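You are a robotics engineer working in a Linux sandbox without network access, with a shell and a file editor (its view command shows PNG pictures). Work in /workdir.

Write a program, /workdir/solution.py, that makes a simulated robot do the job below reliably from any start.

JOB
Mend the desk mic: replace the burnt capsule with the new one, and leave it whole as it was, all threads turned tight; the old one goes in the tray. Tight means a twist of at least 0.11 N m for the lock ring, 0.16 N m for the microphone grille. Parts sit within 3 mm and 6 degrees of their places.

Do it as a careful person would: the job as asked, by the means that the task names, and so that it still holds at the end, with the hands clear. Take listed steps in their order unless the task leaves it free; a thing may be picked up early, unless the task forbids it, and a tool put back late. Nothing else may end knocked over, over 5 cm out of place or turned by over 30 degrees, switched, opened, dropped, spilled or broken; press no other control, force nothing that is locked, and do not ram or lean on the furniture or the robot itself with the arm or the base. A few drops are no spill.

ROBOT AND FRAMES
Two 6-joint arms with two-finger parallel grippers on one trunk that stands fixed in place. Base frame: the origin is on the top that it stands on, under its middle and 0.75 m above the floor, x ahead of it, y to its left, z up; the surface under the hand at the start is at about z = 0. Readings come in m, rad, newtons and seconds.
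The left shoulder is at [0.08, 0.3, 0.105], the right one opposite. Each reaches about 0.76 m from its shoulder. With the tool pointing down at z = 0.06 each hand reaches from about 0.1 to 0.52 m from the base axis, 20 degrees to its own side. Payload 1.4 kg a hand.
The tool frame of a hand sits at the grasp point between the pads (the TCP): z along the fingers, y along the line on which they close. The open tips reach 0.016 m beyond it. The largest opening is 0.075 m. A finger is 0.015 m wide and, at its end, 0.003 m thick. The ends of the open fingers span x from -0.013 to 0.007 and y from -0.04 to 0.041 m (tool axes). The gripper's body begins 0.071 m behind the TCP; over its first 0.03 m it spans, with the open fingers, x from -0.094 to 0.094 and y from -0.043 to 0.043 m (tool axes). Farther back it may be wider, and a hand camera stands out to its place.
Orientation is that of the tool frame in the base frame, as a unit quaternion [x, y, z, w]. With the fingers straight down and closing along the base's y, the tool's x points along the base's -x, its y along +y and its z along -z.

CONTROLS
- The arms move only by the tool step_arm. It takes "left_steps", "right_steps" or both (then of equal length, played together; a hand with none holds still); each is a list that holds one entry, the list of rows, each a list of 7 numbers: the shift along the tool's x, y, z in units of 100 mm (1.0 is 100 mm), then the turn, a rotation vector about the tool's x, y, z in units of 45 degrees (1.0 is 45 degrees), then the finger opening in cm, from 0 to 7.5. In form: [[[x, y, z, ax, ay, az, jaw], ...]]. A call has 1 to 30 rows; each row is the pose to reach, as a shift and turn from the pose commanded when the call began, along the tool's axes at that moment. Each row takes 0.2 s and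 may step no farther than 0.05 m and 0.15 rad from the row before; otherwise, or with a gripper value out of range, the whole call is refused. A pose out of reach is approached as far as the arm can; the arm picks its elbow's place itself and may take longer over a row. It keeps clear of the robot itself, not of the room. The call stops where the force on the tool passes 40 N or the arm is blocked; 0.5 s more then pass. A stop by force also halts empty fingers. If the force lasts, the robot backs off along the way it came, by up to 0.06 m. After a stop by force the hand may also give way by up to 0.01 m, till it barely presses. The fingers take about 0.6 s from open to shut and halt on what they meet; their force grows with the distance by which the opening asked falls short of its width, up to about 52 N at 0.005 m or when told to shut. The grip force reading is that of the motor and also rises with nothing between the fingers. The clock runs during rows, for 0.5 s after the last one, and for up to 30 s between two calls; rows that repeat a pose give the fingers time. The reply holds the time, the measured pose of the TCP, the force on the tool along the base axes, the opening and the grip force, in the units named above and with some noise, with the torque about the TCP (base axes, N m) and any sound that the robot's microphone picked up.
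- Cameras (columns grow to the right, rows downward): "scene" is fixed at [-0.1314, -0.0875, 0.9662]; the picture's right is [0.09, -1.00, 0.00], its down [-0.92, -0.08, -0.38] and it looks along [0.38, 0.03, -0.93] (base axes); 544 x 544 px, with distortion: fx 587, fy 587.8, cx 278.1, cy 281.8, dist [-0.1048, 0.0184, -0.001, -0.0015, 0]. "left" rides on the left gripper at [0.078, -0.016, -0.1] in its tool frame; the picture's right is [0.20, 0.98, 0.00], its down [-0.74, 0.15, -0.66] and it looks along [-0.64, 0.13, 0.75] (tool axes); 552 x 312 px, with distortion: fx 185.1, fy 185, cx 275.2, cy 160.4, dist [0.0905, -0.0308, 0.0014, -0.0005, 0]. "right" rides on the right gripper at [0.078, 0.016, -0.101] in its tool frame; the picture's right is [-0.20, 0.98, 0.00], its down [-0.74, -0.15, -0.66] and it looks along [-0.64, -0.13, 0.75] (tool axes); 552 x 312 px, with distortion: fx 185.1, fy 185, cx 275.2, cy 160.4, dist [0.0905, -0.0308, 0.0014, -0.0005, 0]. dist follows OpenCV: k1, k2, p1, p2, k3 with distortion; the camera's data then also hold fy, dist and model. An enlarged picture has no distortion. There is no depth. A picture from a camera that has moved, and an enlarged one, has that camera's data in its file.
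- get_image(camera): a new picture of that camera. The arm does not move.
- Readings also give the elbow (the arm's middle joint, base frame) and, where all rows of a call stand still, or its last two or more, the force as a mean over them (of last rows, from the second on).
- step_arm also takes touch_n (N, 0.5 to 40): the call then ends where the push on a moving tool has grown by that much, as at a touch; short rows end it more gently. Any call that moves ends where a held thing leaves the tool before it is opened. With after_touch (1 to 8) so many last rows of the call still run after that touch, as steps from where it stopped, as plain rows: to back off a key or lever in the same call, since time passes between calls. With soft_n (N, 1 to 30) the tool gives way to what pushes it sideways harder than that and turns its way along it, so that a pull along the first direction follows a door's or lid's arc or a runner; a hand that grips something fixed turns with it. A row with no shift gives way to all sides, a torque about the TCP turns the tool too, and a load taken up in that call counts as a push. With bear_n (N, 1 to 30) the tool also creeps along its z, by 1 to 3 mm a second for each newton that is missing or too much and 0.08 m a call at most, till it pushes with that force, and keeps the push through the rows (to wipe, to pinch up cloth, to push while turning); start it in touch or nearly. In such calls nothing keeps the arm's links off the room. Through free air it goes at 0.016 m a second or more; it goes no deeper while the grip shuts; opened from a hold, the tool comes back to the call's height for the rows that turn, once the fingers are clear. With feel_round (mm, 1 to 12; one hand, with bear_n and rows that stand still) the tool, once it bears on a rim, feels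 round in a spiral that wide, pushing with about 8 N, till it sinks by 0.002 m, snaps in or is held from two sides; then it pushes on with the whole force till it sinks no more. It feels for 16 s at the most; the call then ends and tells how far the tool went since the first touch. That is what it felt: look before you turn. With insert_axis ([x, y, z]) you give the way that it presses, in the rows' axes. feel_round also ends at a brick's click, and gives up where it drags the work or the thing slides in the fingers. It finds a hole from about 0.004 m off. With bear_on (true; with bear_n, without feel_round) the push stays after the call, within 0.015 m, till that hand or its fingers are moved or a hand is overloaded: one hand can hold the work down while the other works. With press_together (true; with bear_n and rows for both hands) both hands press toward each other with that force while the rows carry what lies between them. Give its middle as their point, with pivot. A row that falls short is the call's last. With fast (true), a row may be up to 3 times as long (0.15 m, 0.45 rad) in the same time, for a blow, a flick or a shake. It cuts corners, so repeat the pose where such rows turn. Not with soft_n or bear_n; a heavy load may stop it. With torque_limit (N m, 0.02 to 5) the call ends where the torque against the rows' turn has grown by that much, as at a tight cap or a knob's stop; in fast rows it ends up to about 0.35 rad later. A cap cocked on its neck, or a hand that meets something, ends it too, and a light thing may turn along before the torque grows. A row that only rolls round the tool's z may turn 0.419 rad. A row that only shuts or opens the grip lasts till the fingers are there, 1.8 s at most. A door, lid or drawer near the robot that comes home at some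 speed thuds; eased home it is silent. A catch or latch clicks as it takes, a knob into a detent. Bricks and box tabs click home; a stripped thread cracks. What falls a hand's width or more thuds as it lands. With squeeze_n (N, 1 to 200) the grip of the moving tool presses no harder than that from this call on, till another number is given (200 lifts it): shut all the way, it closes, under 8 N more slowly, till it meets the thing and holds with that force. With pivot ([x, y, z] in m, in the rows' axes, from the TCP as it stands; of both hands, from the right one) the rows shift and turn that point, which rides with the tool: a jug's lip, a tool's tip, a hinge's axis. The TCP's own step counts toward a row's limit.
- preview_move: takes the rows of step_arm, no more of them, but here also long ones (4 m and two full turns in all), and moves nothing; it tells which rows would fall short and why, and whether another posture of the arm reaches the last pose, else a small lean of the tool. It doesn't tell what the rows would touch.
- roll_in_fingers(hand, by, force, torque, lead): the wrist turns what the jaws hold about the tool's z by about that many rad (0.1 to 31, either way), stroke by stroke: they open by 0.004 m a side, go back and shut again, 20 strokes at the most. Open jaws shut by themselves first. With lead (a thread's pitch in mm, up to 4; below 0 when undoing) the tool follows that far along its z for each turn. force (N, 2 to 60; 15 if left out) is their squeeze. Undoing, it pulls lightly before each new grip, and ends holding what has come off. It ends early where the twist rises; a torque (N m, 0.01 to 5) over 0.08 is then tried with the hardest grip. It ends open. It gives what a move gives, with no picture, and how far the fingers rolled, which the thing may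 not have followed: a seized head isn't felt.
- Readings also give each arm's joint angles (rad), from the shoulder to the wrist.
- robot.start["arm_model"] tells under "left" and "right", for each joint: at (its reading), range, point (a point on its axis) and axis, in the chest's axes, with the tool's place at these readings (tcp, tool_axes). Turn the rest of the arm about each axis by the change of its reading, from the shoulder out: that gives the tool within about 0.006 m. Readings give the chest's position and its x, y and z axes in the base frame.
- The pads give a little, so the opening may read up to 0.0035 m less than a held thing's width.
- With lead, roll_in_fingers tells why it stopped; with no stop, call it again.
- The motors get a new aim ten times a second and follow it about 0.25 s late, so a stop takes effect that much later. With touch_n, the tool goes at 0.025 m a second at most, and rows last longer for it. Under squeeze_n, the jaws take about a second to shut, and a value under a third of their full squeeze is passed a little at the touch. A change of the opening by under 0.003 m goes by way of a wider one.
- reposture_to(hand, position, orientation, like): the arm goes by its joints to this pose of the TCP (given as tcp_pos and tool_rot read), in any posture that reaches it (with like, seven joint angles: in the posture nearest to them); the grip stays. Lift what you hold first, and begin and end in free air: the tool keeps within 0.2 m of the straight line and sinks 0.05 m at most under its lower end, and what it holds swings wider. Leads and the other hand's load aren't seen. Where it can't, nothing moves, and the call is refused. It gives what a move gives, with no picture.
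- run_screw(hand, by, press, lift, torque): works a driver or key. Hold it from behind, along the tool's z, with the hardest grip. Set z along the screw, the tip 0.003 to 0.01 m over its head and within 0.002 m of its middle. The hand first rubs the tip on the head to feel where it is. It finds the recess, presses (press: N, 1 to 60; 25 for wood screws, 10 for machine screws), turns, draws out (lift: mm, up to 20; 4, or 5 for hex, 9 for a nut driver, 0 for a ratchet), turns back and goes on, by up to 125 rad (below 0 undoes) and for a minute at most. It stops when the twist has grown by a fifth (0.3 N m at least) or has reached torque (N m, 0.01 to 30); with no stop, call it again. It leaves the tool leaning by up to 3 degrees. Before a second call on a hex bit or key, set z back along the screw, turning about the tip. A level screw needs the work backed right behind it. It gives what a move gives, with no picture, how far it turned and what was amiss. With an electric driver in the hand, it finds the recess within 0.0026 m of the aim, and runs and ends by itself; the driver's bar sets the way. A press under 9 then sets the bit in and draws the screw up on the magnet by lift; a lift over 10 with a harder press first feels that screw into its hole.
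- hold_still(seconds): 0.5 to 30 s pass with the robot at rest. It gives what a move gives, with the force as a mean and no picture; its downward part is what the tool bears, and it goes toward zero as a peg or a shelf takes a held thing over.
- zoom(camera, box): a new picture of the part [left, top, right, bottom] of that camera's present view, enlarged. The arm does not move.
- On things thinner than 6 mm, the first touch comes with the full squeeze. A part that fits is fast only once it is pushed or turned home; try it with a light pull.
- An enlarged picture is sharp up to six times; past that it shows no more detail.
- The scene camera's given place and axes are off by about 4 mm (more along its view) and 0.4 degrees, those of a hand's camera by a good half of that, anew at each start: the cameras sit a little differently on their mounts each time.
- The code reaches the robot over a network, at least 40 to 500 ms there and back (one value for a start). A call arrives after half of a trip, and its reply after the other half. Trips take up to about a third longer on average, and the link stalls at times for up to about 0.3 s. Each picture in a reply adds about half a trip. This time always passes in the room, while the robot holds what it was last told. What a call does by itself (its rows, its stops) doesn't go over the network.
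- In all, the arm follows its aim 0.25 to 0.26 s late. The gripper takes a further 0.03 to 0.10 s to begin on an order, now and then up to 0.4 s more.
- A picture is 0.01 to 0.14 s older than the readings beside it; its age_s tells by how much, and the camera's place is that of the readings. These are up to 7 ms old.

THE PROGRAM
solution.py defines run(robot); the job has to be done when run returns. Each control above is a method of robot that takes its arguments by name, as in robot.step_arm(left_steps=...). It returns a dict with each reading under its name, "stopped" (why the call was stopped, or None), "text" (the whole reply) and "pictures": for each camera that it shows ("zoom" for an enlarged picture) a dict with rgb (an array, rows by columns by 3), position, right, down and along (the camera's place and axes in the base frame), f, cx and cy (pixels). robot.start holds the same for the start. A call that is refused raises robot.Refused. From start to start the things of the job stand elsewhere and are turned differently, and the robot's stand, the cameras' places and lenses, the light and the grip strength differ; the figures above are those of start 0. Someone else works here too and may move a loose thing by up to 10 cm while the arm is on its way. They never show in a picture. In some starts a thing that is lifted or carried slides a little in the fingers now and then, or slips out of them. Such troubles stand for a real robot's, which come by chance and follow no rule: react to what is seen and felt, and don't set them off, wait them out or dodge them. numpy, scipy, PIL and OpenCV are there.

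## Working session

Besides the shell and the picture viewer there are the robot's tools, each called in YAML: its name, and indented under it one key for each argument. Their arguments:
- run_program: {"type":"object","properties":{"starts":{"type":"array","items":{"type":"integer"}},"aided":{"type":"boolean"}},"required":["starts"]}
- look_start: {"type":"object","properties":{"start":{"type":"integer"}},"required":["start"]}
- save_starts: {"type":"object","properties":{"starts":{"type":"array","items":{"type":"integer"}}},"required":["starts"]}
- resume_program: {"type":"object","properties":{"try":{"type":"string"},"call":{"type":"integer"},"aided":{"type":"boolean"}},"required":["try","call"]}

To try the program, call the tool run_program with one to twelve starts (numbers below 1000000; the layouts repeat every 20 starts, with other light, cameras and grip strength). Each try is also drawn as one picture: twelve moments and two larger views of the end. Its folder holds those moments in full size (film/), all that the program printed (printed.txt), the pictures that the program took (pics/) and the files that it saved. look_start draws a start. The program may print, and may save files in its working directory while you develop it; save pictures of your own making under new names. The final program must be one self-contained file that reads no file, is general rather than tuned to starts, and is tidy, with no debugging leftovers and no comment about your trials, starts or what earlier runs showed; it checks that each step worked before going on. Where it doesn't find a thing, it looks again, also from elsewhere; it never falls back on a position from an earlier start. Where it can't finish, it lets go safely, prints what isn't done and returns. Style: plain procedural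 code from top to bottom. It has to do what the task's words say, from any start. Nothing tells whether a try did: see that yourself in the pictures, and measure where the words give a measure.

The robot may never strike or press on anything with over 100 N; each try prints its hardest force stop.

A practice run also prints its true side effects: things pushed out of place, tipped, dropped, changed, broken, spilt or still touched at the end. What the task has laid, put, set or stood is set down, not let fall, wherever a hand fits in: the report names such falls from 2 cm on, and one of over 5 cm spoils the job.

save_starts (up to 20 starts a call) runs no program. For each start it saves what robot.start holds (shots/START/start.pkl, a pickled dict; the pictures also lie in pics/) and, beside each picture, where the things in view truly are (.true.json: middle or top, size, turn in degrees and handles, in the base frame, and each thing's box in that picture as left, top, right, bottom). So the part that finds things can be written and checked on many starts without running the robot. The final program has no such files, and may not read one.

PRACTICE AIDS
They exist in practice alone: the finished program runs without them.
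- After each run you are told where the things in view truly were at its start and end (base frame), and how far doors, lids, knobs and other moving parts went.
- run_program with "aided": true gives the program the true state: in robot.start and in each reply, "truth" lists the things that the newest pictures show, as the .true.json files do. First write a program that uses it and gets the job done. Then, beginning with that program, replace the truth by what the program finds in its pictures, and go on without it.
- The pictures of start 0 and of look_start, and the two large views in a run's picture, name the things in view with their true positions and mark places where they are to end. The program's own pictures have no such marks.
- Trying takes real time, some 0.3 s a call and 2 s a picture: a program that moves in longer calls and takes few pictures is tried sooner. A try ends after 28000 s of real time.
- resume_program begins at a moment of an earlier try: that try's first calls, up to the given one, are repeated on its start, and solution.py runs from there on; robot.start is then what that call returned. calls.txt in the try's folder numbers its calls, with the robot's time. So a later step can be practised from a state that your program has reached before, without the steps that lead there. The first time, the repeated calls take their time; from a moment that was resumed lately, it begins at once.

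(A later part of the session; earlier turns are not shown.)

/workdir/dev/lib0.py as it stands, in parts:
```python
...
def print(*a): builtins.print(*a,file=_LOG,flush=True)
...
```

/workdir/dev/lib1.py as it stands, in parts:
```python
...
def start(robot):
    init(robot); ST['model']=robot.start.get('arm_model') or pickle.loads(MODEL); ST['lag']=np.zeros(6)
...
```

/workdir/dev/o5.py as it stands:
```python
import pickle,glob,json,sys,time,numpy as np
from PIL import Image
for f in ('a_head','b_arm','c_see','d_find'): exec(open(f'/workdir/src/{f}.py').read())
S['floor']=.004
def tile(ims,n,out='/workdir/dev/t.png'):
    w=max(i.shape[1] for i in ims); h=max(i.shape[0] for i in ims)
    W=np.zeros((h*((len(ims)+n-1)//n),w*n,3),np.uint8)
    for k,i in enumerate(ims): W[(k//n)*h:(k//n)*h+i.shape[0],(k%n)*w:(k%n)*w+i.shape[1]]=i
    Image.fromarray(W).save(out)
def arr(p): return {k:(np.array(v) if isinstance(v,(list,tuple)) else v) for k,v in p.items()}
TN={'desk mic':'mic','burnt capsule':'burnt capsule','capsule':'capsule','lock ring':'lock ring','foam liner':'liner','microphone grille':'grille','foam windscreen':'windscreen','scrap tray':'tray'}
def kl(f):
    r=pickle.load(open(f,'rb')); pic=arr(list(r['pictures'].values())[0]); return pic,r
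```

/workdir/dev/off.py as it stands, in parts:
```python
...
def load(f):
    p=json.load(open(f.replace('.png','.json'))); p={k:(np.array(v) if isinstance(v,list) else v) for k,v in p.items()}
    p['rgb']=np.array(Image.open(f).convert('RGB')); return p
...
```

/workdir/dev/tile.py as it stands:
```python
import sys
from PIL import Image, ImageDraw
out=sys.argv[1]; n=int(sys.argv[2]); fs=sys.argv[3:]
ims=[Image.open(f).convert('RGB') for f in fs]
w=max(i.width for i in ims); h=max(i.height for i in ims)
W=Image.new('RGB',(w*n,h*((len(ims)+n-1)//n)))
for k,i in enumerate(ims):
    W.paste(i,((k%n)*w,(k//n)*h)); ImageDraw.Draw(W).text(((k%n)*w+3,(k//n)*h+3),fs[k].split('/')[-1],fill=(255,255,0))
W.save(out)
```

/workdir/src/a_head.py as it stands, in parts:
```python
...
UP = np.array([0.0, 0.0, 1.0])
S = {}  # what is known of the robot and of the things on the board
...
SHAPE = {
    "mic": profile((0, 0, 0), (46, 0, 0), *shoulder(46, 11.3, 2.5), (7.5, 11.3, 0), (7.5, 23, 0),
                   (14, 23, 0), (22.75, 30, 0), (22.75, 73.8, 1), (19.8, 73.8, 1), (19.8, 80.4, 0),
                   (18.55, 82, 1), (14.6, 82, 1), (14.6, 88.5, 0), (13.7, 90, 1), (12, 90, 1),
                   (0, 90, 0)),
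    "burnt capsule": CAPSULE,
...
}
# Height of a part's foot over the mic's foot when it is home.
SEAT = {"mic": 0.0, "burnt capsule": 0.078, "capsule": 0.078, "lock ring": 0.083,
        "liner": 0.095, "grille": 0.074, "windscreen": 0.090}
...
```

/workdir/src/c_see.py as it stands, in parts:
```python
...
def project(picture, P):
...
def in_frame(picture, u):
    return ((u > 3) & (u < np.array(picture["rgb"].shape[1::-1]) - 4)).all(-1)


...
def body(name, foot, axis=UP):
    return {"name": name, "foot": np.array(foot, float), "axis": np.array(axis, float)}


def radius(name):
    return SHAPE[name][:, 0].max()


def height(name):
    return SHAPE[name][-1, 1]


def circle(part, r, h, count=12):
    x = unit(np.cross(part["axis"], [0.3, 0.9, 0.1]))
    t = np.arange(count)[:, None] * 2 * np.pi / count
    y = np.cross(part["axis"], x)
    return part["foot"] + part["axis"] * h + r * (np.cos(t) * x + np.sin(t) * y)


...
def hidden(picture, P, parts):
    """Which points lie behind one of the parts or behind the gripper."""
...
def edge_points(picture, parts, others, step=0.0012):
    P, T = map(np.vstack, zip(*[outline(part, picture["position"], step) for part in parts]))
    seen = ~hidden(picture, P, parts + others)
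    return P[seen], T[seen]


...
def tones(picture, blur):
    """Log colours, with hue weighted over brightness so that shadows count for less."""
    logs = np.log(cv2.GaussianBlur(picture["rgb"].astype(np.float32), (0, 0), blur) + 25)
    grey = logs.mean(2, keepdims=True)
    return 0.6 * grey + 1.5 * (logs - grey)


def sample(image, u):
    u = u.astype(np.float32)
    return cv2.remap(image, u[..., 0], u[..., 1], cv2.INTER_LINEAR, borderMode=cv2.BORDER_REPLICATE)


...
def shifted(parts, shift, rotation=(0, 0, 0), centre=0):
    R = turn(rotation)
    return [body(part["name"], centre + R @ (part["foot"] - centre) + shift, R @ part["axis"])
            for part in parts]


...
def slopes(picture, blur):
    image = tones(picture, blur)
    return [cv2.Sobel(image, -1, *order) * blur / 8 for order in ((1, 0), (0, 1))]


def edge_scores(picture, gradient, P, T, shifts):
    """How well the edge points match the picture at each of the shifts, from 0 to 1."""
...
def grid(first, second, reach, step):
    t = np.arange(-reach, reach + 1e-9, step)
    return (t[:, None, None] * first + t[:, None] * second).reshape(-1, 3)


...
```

```bash
cd /workdir; python3 - <<'E'
exec(open('/workdir/dev/o5.py').read())
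np.set_printoptions(precision=2,suppress=True,linewidth=200)
def t(f,boxes,board):
    im=tones({'rgb':np.array(Image.open(f).convert('RGB'))},1.0)
    g=lambda b: im[b[1]:b[3],b[0]:b[2]].reshape(-1,3)
    w=np.median(g(board),0)
    for n,b in boxes.items():
        v=g(b)-w; print(f[-14:],n,np.median(v,0),np.median(np.linalg.norm(v-np.median(v,0),axis=1)).round(2))
t('runs/014_start10/pics/283_zoom.png',{'liner':(402,170,450,215),'ring':(468,240,480,255),'ring2':(515,222,528,240),'burnt':(260,200,305,260)},(100,90,160,130))
t('runs/014_start10/pics/273_zoom.png',{'ring':(250,225,320,240),'shadow':(410,135,440,155)},(100,90,160,130))
t('runs/012_start10/pics/159_right.png',{'grille':(250,125,305,205)},(330,90,380,130))
t('runs/014_start10/pics/265_right.png',{'liner':(222,136,240,156),'tray':(125,175,160,205),'table':(320,140,400,180)},(150,90,200,130))
t('runs/014_start10/pics/304_zoom.png',{'tray':(190,100,260,170),'sheen':(290,90,350,130),'table':(420,160,500,240)},(30,90,120,180))
E
python3 dev/tile.py dev/t.png 3 runs/012_start10/pics/163_scene.png runs/013_start10/pics/191_scene.png runs/014_start10/pics/270_scene.png
```

```text
s/283_zoom.png liner [0.04 0.14 0.3 ] 0.04
s/283_zoom.png ring [-1.1  -0.39  0.48] 0.14
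s/283_zoom.png ring2 [-1.21 -0.44  0.5 ] 0.07
s/283_zoom.png burnt [-0.62 -0.68 -0.57] 0.19
s/273_zoom.png ring [-0.9  -0.45  0.19] 0.1
s/273_zoom.png shadow [0.13 0.17 0.22] 0.01
/159_right.png grille [-0.56 -0.6  -0.53] 0.26
/265_right.png liner [-0.21 -0.17 -0.08] 0.19
/265_right.png tray [ 0.53 -0.81 -0.71] 0.05
/265_right.png table [-0.26 -0.37 -0.25] 0.04
s/304_zoom.png tray [ 0.49 -0.8  -0.69] 0.06
s/304_zoom.png sheen [ 0.22 -0.31 -0.09] 0.06
s/304_zoom.png table [-0.14 -0.27 -0.17] 0.07
```

View /workdir/dev/t.png

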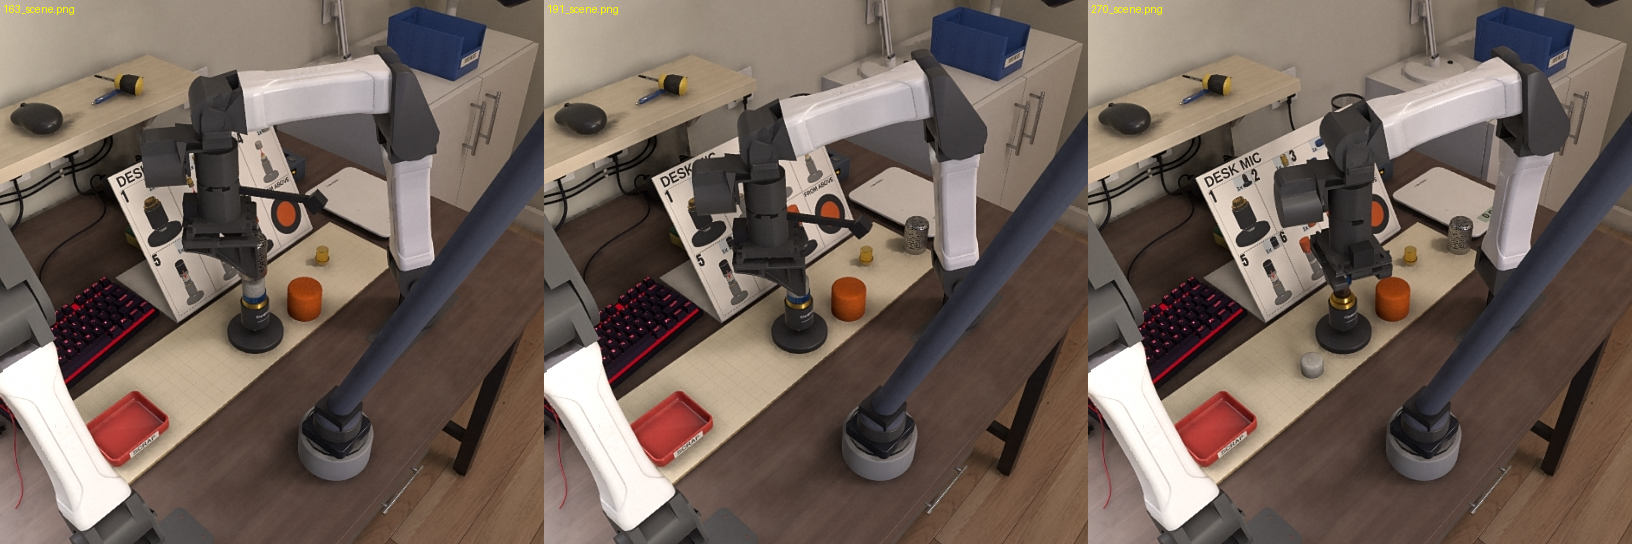

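```bash
cd /workdir; cat > src/d_find.py <<'E'

# ---------------------------------------------------------------- finding

CELL = 0.004
X, Y = np.eye(3)[:2]


def plane(lift=0.0):
    """A grid over the part of the desk that the right hand can reach."""
    x, y = np.mgrid[0.13:0.37:CELL, -0.58:0.34:CELL]
    return np.dstack([x, y, 0 * x + S["floor"] + lift])


def against_board(picture):
    """The picture's tones less those of the board, which is the brighter half of the desk."""
    image, u = tones(picture, 1.0), project(picture, plane())
    values = sample(image, u)[in_frame(picture, u)]
    if len(values) < 100:
        return image * 0
    return image - np.median(values[values.sum(1) >= np.median(values.sum(1))], 0)


def likeness(picture, image, gradient, parts, others, shifts):
    """How well the parts' outlines and colours match the picture at each shift, from 0 to 1."""
    P, T = edge_points(picture, parts, others, 0.004)
    colours = []
    for part in parts:
        shape = SHAPE[part["name"]]
        Q = np.vstack([circle(part, 0.8 * np.interp(h, shape[:, 1], shape[:, 0]), h, 8)
                       for h in height(part["name"]) * np.array([0.1, 0.5, 0.85])])
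        Q = Q[~hidden(picture, Q, others + [other for other in parts if other is not part])]
        if len(Q):
            tone = sample(image, project(picture, shifts[:, None] + Q))
            miss, size = ((tone - COLOUR[part["name"]]) ** 2).sum(2), (tone ** 2).sum(2)
            colours.append(size / (size + miss) * np.exp(-miss / 0.6))
    if len(P) < 15 or not colours:
        return np.zeros(len(shifts))
    edges = np.maximum(edge_scores(picture, gradient, P, T, shifts), 0)
    return edges * np.hstack(colours).mean(1)


def spot(picture, parts, others):
    """Where on the desk the parts show best in a wide picture, and how well."""
    image, gradient = against_board(picture), slopes(picture, 1.3)
    places = [shifted(parts, centre - parts[0]["foot"])
              for centre in plane()[7::15, 7::15].reshape(-1, 3)
              if in_frame(picture, project(picture, centre + grid(X, Y, 7 * CELL, 7 * CELL))).any()]
    best = [(0.0, parts)]
    for shifts in (grid(X, Y, 7 * CELL, CELL), grid(X, Y, CELL, 0.001)):
        found = []
        for here in places:
            scores = likeness(picture, image, gradient, here, others, shifts)
            for other in others:
                apart = np.linalg.norm((here[0]["foot"] + shifts - other["foot"])[:, :2], axis=1)
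                scores[apart < radius(other["name"])] = 0
            found.append((scores.max(), shifted(here, shifts[scores.argmax()])))
        best = sorted(found, key=lambda pair: -pair[0])[:6] or best
        places = [here for _, here in best]
    return best[0]


def spot_tray(picture):
    """The middle of the red tray in a wide picture, or None if too little of it shows."""
    P = plane(0.012)
    u = project(picture, P)
    red, green, blue = np.moveaxis(sample(against_board(picture), u), 2, 0)
    mask = (red - green > 0.7) & (blue - green > -0.35) & (red > -0.1) & in_frame(picture, u)
    count, labels = cv2.connectedComponents(mask.astype(np.uint8))
    for label in range(1, count):
        points = P[labels == label][:, :2].astype(np.float32)
        middle, size, _ = cv2.minAreaRect(points)
        if (0.065 < min(size) < 0.105 and 0.085 < max(size) < 0.13
                and len(points) * CELL ** 2 > 0.45 * size[0] * size[1]):
            return np.array([*middle, S["floor"] + TRAY_FLOOR])
    return None
E
python3 - <<'E'
s=open('/workdir/src/a_head.py').read()
s=s.replace('''# Height of a part's foot over''','''# A part's tones less those of the board.
COLOUR = {"mic": (-0.6, -0.57, -0.4), "burnt capsule": (-0.65, -0.7, -0.6),
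          "capsule": (-0.06, -0.23, -0.85), "lock ring": (-1.1, -0.45, 0.4),
          "liner": (-0.2, -0.12, 0.03), "grille": (-0.5, -0.53, -0.45),
          "windscreen": (0.48, -0.38, -1.28)}
# Height of a part's foot over''')
s+='TRAY_FLOOR = 0.004\n'
open('/workdir/src/a_head.py','w').write(s)
E
cat > dev/o7.py <<'E'
exec(open('/workdir/dev/o5.py').read())
np.set_printoptions(precision=0,suppress=True,linewidth=200)
full=[body(n,UP*SEAT[n]) for n in('mic','grille','windscreen')]
def test(tag,pic,T):
    t0=time.time(); sm,m=spot(pic,full,[]); t1=time.time()-t0
    sc,c=spot(pic,[body('capsule',[0,0,0])],m); tr=spot_tray(pic)
    e=lambda p,n:(p[:2]-np.array(T[n][:2]))*1000 if p is not None else None
    fs=[spot(pic,[body(n,[0,0,0])],m+c)[0] for n in('liner','grille','lock ring','windscreen','burnt capsule')] if FALSE else []
    print(tag,'mic %.2f'%sm,e(m[0]['foot'],'windscreen'),'cap %.2f'%sc,e(c[0]['foot'],'capsule') if 'capsule' in T else '?','tray',e(tr,'tray'),'%.2fs'%t1,' '.join('%.2f'%f for f in fs))
FALSE=len(sys.argv)>1
TT={}
for s in range(20):
    T={}
    for f in glob.glob(f'shots/{s}/pics/*.true.json'):
        T|={TN[t['name']]:t.get('centre',t.get('top')) for t in json.load(open(f))['things'] if t['name'] in TN}
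    T.setdefault('tray',np.add(T['windscreen'],[0,.262,0])); TT[s]=T
    st=pickle.load(open(f'shots/{s}/start.pkl','rb')); test(f'scene{s}',arr(st['pictures']['scene']),T)
for f in sorted(glob.glob('runs/015*/k0[24].pkl')):
    pic,r=kl(f); test(f[9:-4],pic,TT[int(f.split('start')[1].split('/')[0])])
E
python3 dev/o7.py 1
```

```text
scene0 mic 0.84 [1. 4.] cap 0.77 [5. 5.] tray [5. 7.] 0.94s 0.55 0.34 0.04 0.11 0.45
scene1 mic 0.80 [9. 1.] cap 0.67 [8. 3.] tray None 1.45s 0.34 0.39 0.03 0.21 0.38
scene2 mic 0.85 [11. -1.] cap 0.65 [11. -3.] tray [9. 1.] 1.42s 0.26 0.36 0.04 0.90 0.37
scene3 mic 0.84 [ 9. -7.] cap 0.76 [ 6. -7.] tray [ 9. -5.] 1.18s 0.31 0.34 0.05 0.11 0.56
scene4 mic 0.84 [1. 7.] cap 0.79 [3. 6.] tray [ 5. 11.] 1.24s 0.32 0.42 0.06 0.26 0.57
scene5 mic 0.78 [24. -6.] cap 0.48 [24. -9.] tray None 1.34s 0.43 0.45 0.06 0.53 0.38
scene6 mic 0.86 [11. -2.] cap 0.75 [10. -2.] tray [ 7. -1.] 1.21s 0.27 0.35 0.05 0.13 0.45
scene7 mic 0.86 [-10.  -6.] cap 0.81 [ -7. -12.] tray [-7. -5.] 1.22s 0.27 0.48 0.04 0.11 0.50
scene8 mic 0.86 [2. 2.] cap 0.78 [4. 2.] tray [5. 3.] 1.24s 0.32 0.46 0.06 0.13 0.51
scene9 mic 0.86 [ 1. -2.] cap 0.70 [-1. -3.] tray [1. 3.] 1.34s 0.29 0.40 0.03 0.88 0.43
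scene10 mic 0.84 [11. -4.] cap 0.77 [ 22. 140.] tray [9. 1.] 1.34s 0.37 0.44 0.04 0.15 0.38
scene11 mic 0.83 [2. 2.] cap 0.72 [4. 1.] tray [ 1. -1.] 0.91s 0.42 0.44 0.11 0.17 0.42
scene12 mic 0.87 [2. 0.] cap 0.87 [ 0. -2.] tray [-1.  5.] 0.83s 0.32 0.37 0.06 0.12 0.55
scene13 mic 0.86 [-9. -7.] cap 0.79 [-10.  -4.] tray [-7. -5.] 0.83s 0.28 0.36 0.06 0.23 0.56
scene14 mic 0.81 [ 6. -5.] cap 0.78 [ 7. -5.] tray None 1.01s 0.35 0.37 0.03 0.90 0.38
scene15 mic 0.87 [ 0. -2.] cap 0.78 [-1. -3.] tray [-3. -1.] 0.95s 0.33 0.37 0.06 0.09 0.52
scene16 mic 0.84 [-4. -1.] cap 0.71 [-3.  1.] tray [-3. -1.] 0.96s 0.28 0.35 0.05 0.18 0.48
scene17 mic 0.86 [  6. -14.] cap 0.73 [50. 81.] tray [  5. -11.] 1.00s 0.26 0.40 0.05 0.15 0.41
scene18 mic 0.79 [ 19. -15.] cap 0.61 [ 17. -14.] tray None 1.30s 0.28 0.38 0.03 0.98 0.38
scene19 mic 0.84 [6. 7.] cap 0.84 [10.  4.] tray [7. 5.] 1.30s 0.31 0.46 0.06 0.13 0.51
start0/k02 mic 0.69 [-2. 26.] cap 0.77 [ 43. 211.] tray [ 1. 55.] 0.92s 0.23 0.34 0.04 0.26 0.28
start0/k04 mic 0.68 [14. 15.] cap 0.76 [11. 10.] tray None 1.03s 0.18 0.25 0.02 0.66 0.29
start1/k02 mic 0.80 [-2.  8.] cap 0.55 [125. 147.] tray [-17.  27.] 0.93s 0.23 0.32 0.04 0.27 0.29
start1/k04 mic 0.45 [-1. 10.] cap 0.75 [4. 7.] tray [-9. 27.] 1.27s 0.28 0.29 0.04 0.22 0.36
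start11/k02 mic 0.80 [ -3. -13.] cap 0.63 [104. 248.] tray [ 13. -21.] 1.20s 0.19 0.28 0.04 0.47 0.46
start11/k04 mic 0.13 [ 119. -313.] cap 0.85 [-7.  3.] tray None 0.62s 0.38 0.38 0.03 0.31 0.48
start18/k02 mic 0.83 [1. 7.] cap 0.38 [ 43. 256.] tray [ 1. 21.] 0.86s 0.22 0.33 0.04 0.21 0.29
start18/k04 mic 0.09 [ 123. -229.] cap 0.80 [7. 0.] tray None 0.73s 0.24 0.30 0.02 0.14 0.28
start19/k02 mic 0.83 [2. 1.] cap 0.32 [6. 2.] tray [ 1. -1.] 1.00s 0.22 0.39 0.04 0.19 0.25
start19/k04 mic 0.64 [ 2. -3.] cap 0.79 [ 5. -2.] tray [ 1. -7.] 1.19s 0.23 0.48 0.04 0.38 0.30
start2/k02 mic 0.86 [-5. -3.] cap 0.57 [ 1. -4.] tray [-11.  -1.] 1.03s 0.29 0.33 0.04 0.19 0.31
start2/k04 mic 0.11 [ 114. -226.] cap 0.85 [-5.  2.] tray None 0.60s 0.26 0.24 0.02 0.02 0.49
start4/k02 mic 0.76 [  9. -16.] cap 0.68 [ 52. 282.] tray [-15. -31.] 0.91s 0.22 0.32 0.04 0.48 0.31
start4/k04 mic 0.08 [ 100. -223.] cap 0.84 [-11.  -5.] tray None 0.81s 0.20 0.34 0.03 0.15 0.50
start5/k02 mic 0.68 [-2. 17.] cap 0.70 [-5. 19.] tray None 0.89s 0.23 0.36 0.04 0.91 0.27
start5/k04 mic 0.67 [ 6. 10.] cap 0.76 [ 6. 13.] tray None 0.98s 0.28 0.31 0.03 0.17 0.34
start6/k02 mic 0.84 [-4. -8.] cap 0.48 [-43. 241.] tray None 0.89s 0.28 0.38 0.04 0.97 0.32
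start6/k04 mic 0.10 [ 118. -231.] cap 0.81 [-7.  1.] tray None 0.71s 0.20 0.23 0.01 0.26 0.52
start7/k02 mic 0.78 [-3. 11.] cap 0.35 [101. 127.] tray None 0.91s 0.24 0.34 0.04 0.26 0.27
start7/k04 mic 0.49 [ 6. 10.] cap 0.77 [2. 8.] tray None 0.94s 0.32 0.31 0.04 0.55 0.32
start8/k02 mic 0.82 [ -5. -12.] cap 0.70 [123. 207.] tray [-13. -21.] 1.08s 0.23 0.33 0.04 0.18 0.36
start8/k04 mic 0.07 [ 136. -150.] cap 0.86 [-3. 13.] tray None 0.49s 0.21 0.31 0.02 0.28 0.28
start9/k02 mic 0.87 [ 1. -6.] cap 0.53 [ 55. 231.] tray [ 1. -7.] 1.13s 0.22 0.29 0.04 0.78 0.41
start9/k04 mic 0.10 [ 139. -316.] cap 0.85 [-6. -3.] tray None 0.71s 0.28 0.37 0.03 0.32 0.28
```

```bash
cd /workdir; cat > dev/o8.py <<'E'
exec(open('/workdir/dev/o5.py').read())
ims=[]
for f in sorted(glob.glob('runs/015*/k02.pkl')):
    pic,r=kl(f); u=project(pic,plane()); tone=sample(against_board(pic),u); grey=tone.mean(2); ch=np.linalg.norm(tone-grey[...,None],axis=2)
    rgb=sample(pic['rgb'],u)*in_frame(pic,u)[...,None]
    m=np.dstack([(grey>-.22)*255,(ch<.12)*255,((grey>-.22)&(ch<.12))*255])*in_frame(pic,u)[...,None]
    ims.append(cv2.resize(np.vstack([rgb[::-1,::-1],m[::-1,::-1]]).astype(np.uint8),None,fx=2,fy=2,interpolation=0))
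tile(ims,4)
E
python3 dev/o8.py
```

```text
(no output)
```

View /workdir/dev/t.png

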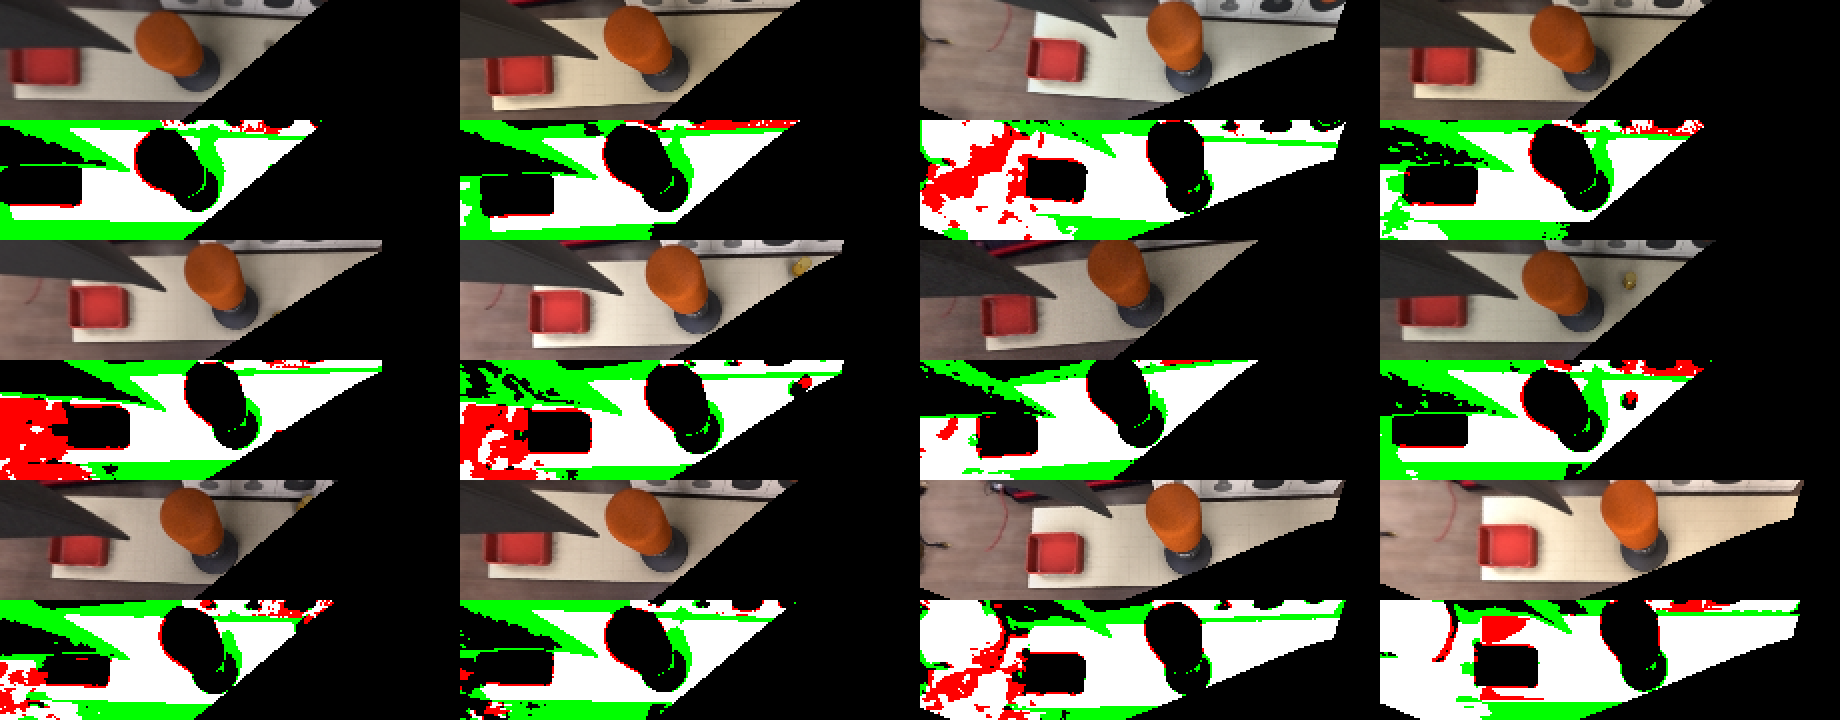

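```bash
cd /workdir; cat >> src/d_find.py <<'E'


def bare_board(picture):
    """The cells of the plane that show the empty board round the mic."""
    P = plane()
    u = project(picture, P)
    steep = np.linalg.norm(np.dstack(slopes(picture, 1.3)), axis=2)
    tone = sample(against_board(picture), u)
    smooth = ((sample(cv2.dilate(steep, np.ones((2, 2))), u) < 0.035) & in_frame(picture, u)
              & (np.ptp(tone, axis=2) < 0.3) & (tone.mean(2) > -0.4))
    labels = cv2.connectedComponents(smooth.astype(np.uint8), connectivity=4)[1]
    beside = smooth & (abs(P - S["mic"]["foot"]) < [0.025, 0.09, 1]).all(2)
    return np.isin(labels, [k for k in set(labels[beside]) if (labels[beside] == k).sum() > 15])
E
cat > dev/o8.py <<'E'
exec(open('/workdir/dev/o5.py').read())
ims=[]
full=[body(n,UP*SEAT[n]) for n in('mic','grille','windscreen')]
for f in sorted(glob.glob('runs/015*/k02.pkl')):
    pic,r=kl(f); u=project(pic,plane()); S['mic']=spot(pic,full,[])[1][0]
    rgb=sample(pic['rgb'],u)*in_frame(pic,u)[...,None]
    steep = sample(np.linalg.norm(np.dstack(slopes(pic, 1.3)), axis=2),u)
    b=bare_board(pic); print(np.percentile(steep[b],[50,90]).round(3),np.percentile(plane()[b][:,0],99))
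    m=np.dstack([b*255,b*255,np.clip(steep/.07,0,1)*255])*in_frame(pic,u)[...,None]
    ims.append(cv2.resize(np.vstack([rgb[::-1,::-1],m[::-1,::-1]]).astype(np.uint8),None,fx=2,fy=2,interpolation=0))
tile(ims,4)
E
python3 dev/o8.py
```

```text
[0.006 0.018] 0.326
[0.006 0.016] 0.334
[0.006 0.016] 0.326
[0.007 0.018] 0.33
[0.006 0.017] 0.334
[0.006 0.018] 0.322
[0.008 0.017] 0.354
[0.007 0.02 ] 0.322
[0.007 0.017] 0.322
[0.006 0.018] 0.33
[0.006 0.016] 0.322
[0.005 0.015] 0.33
```

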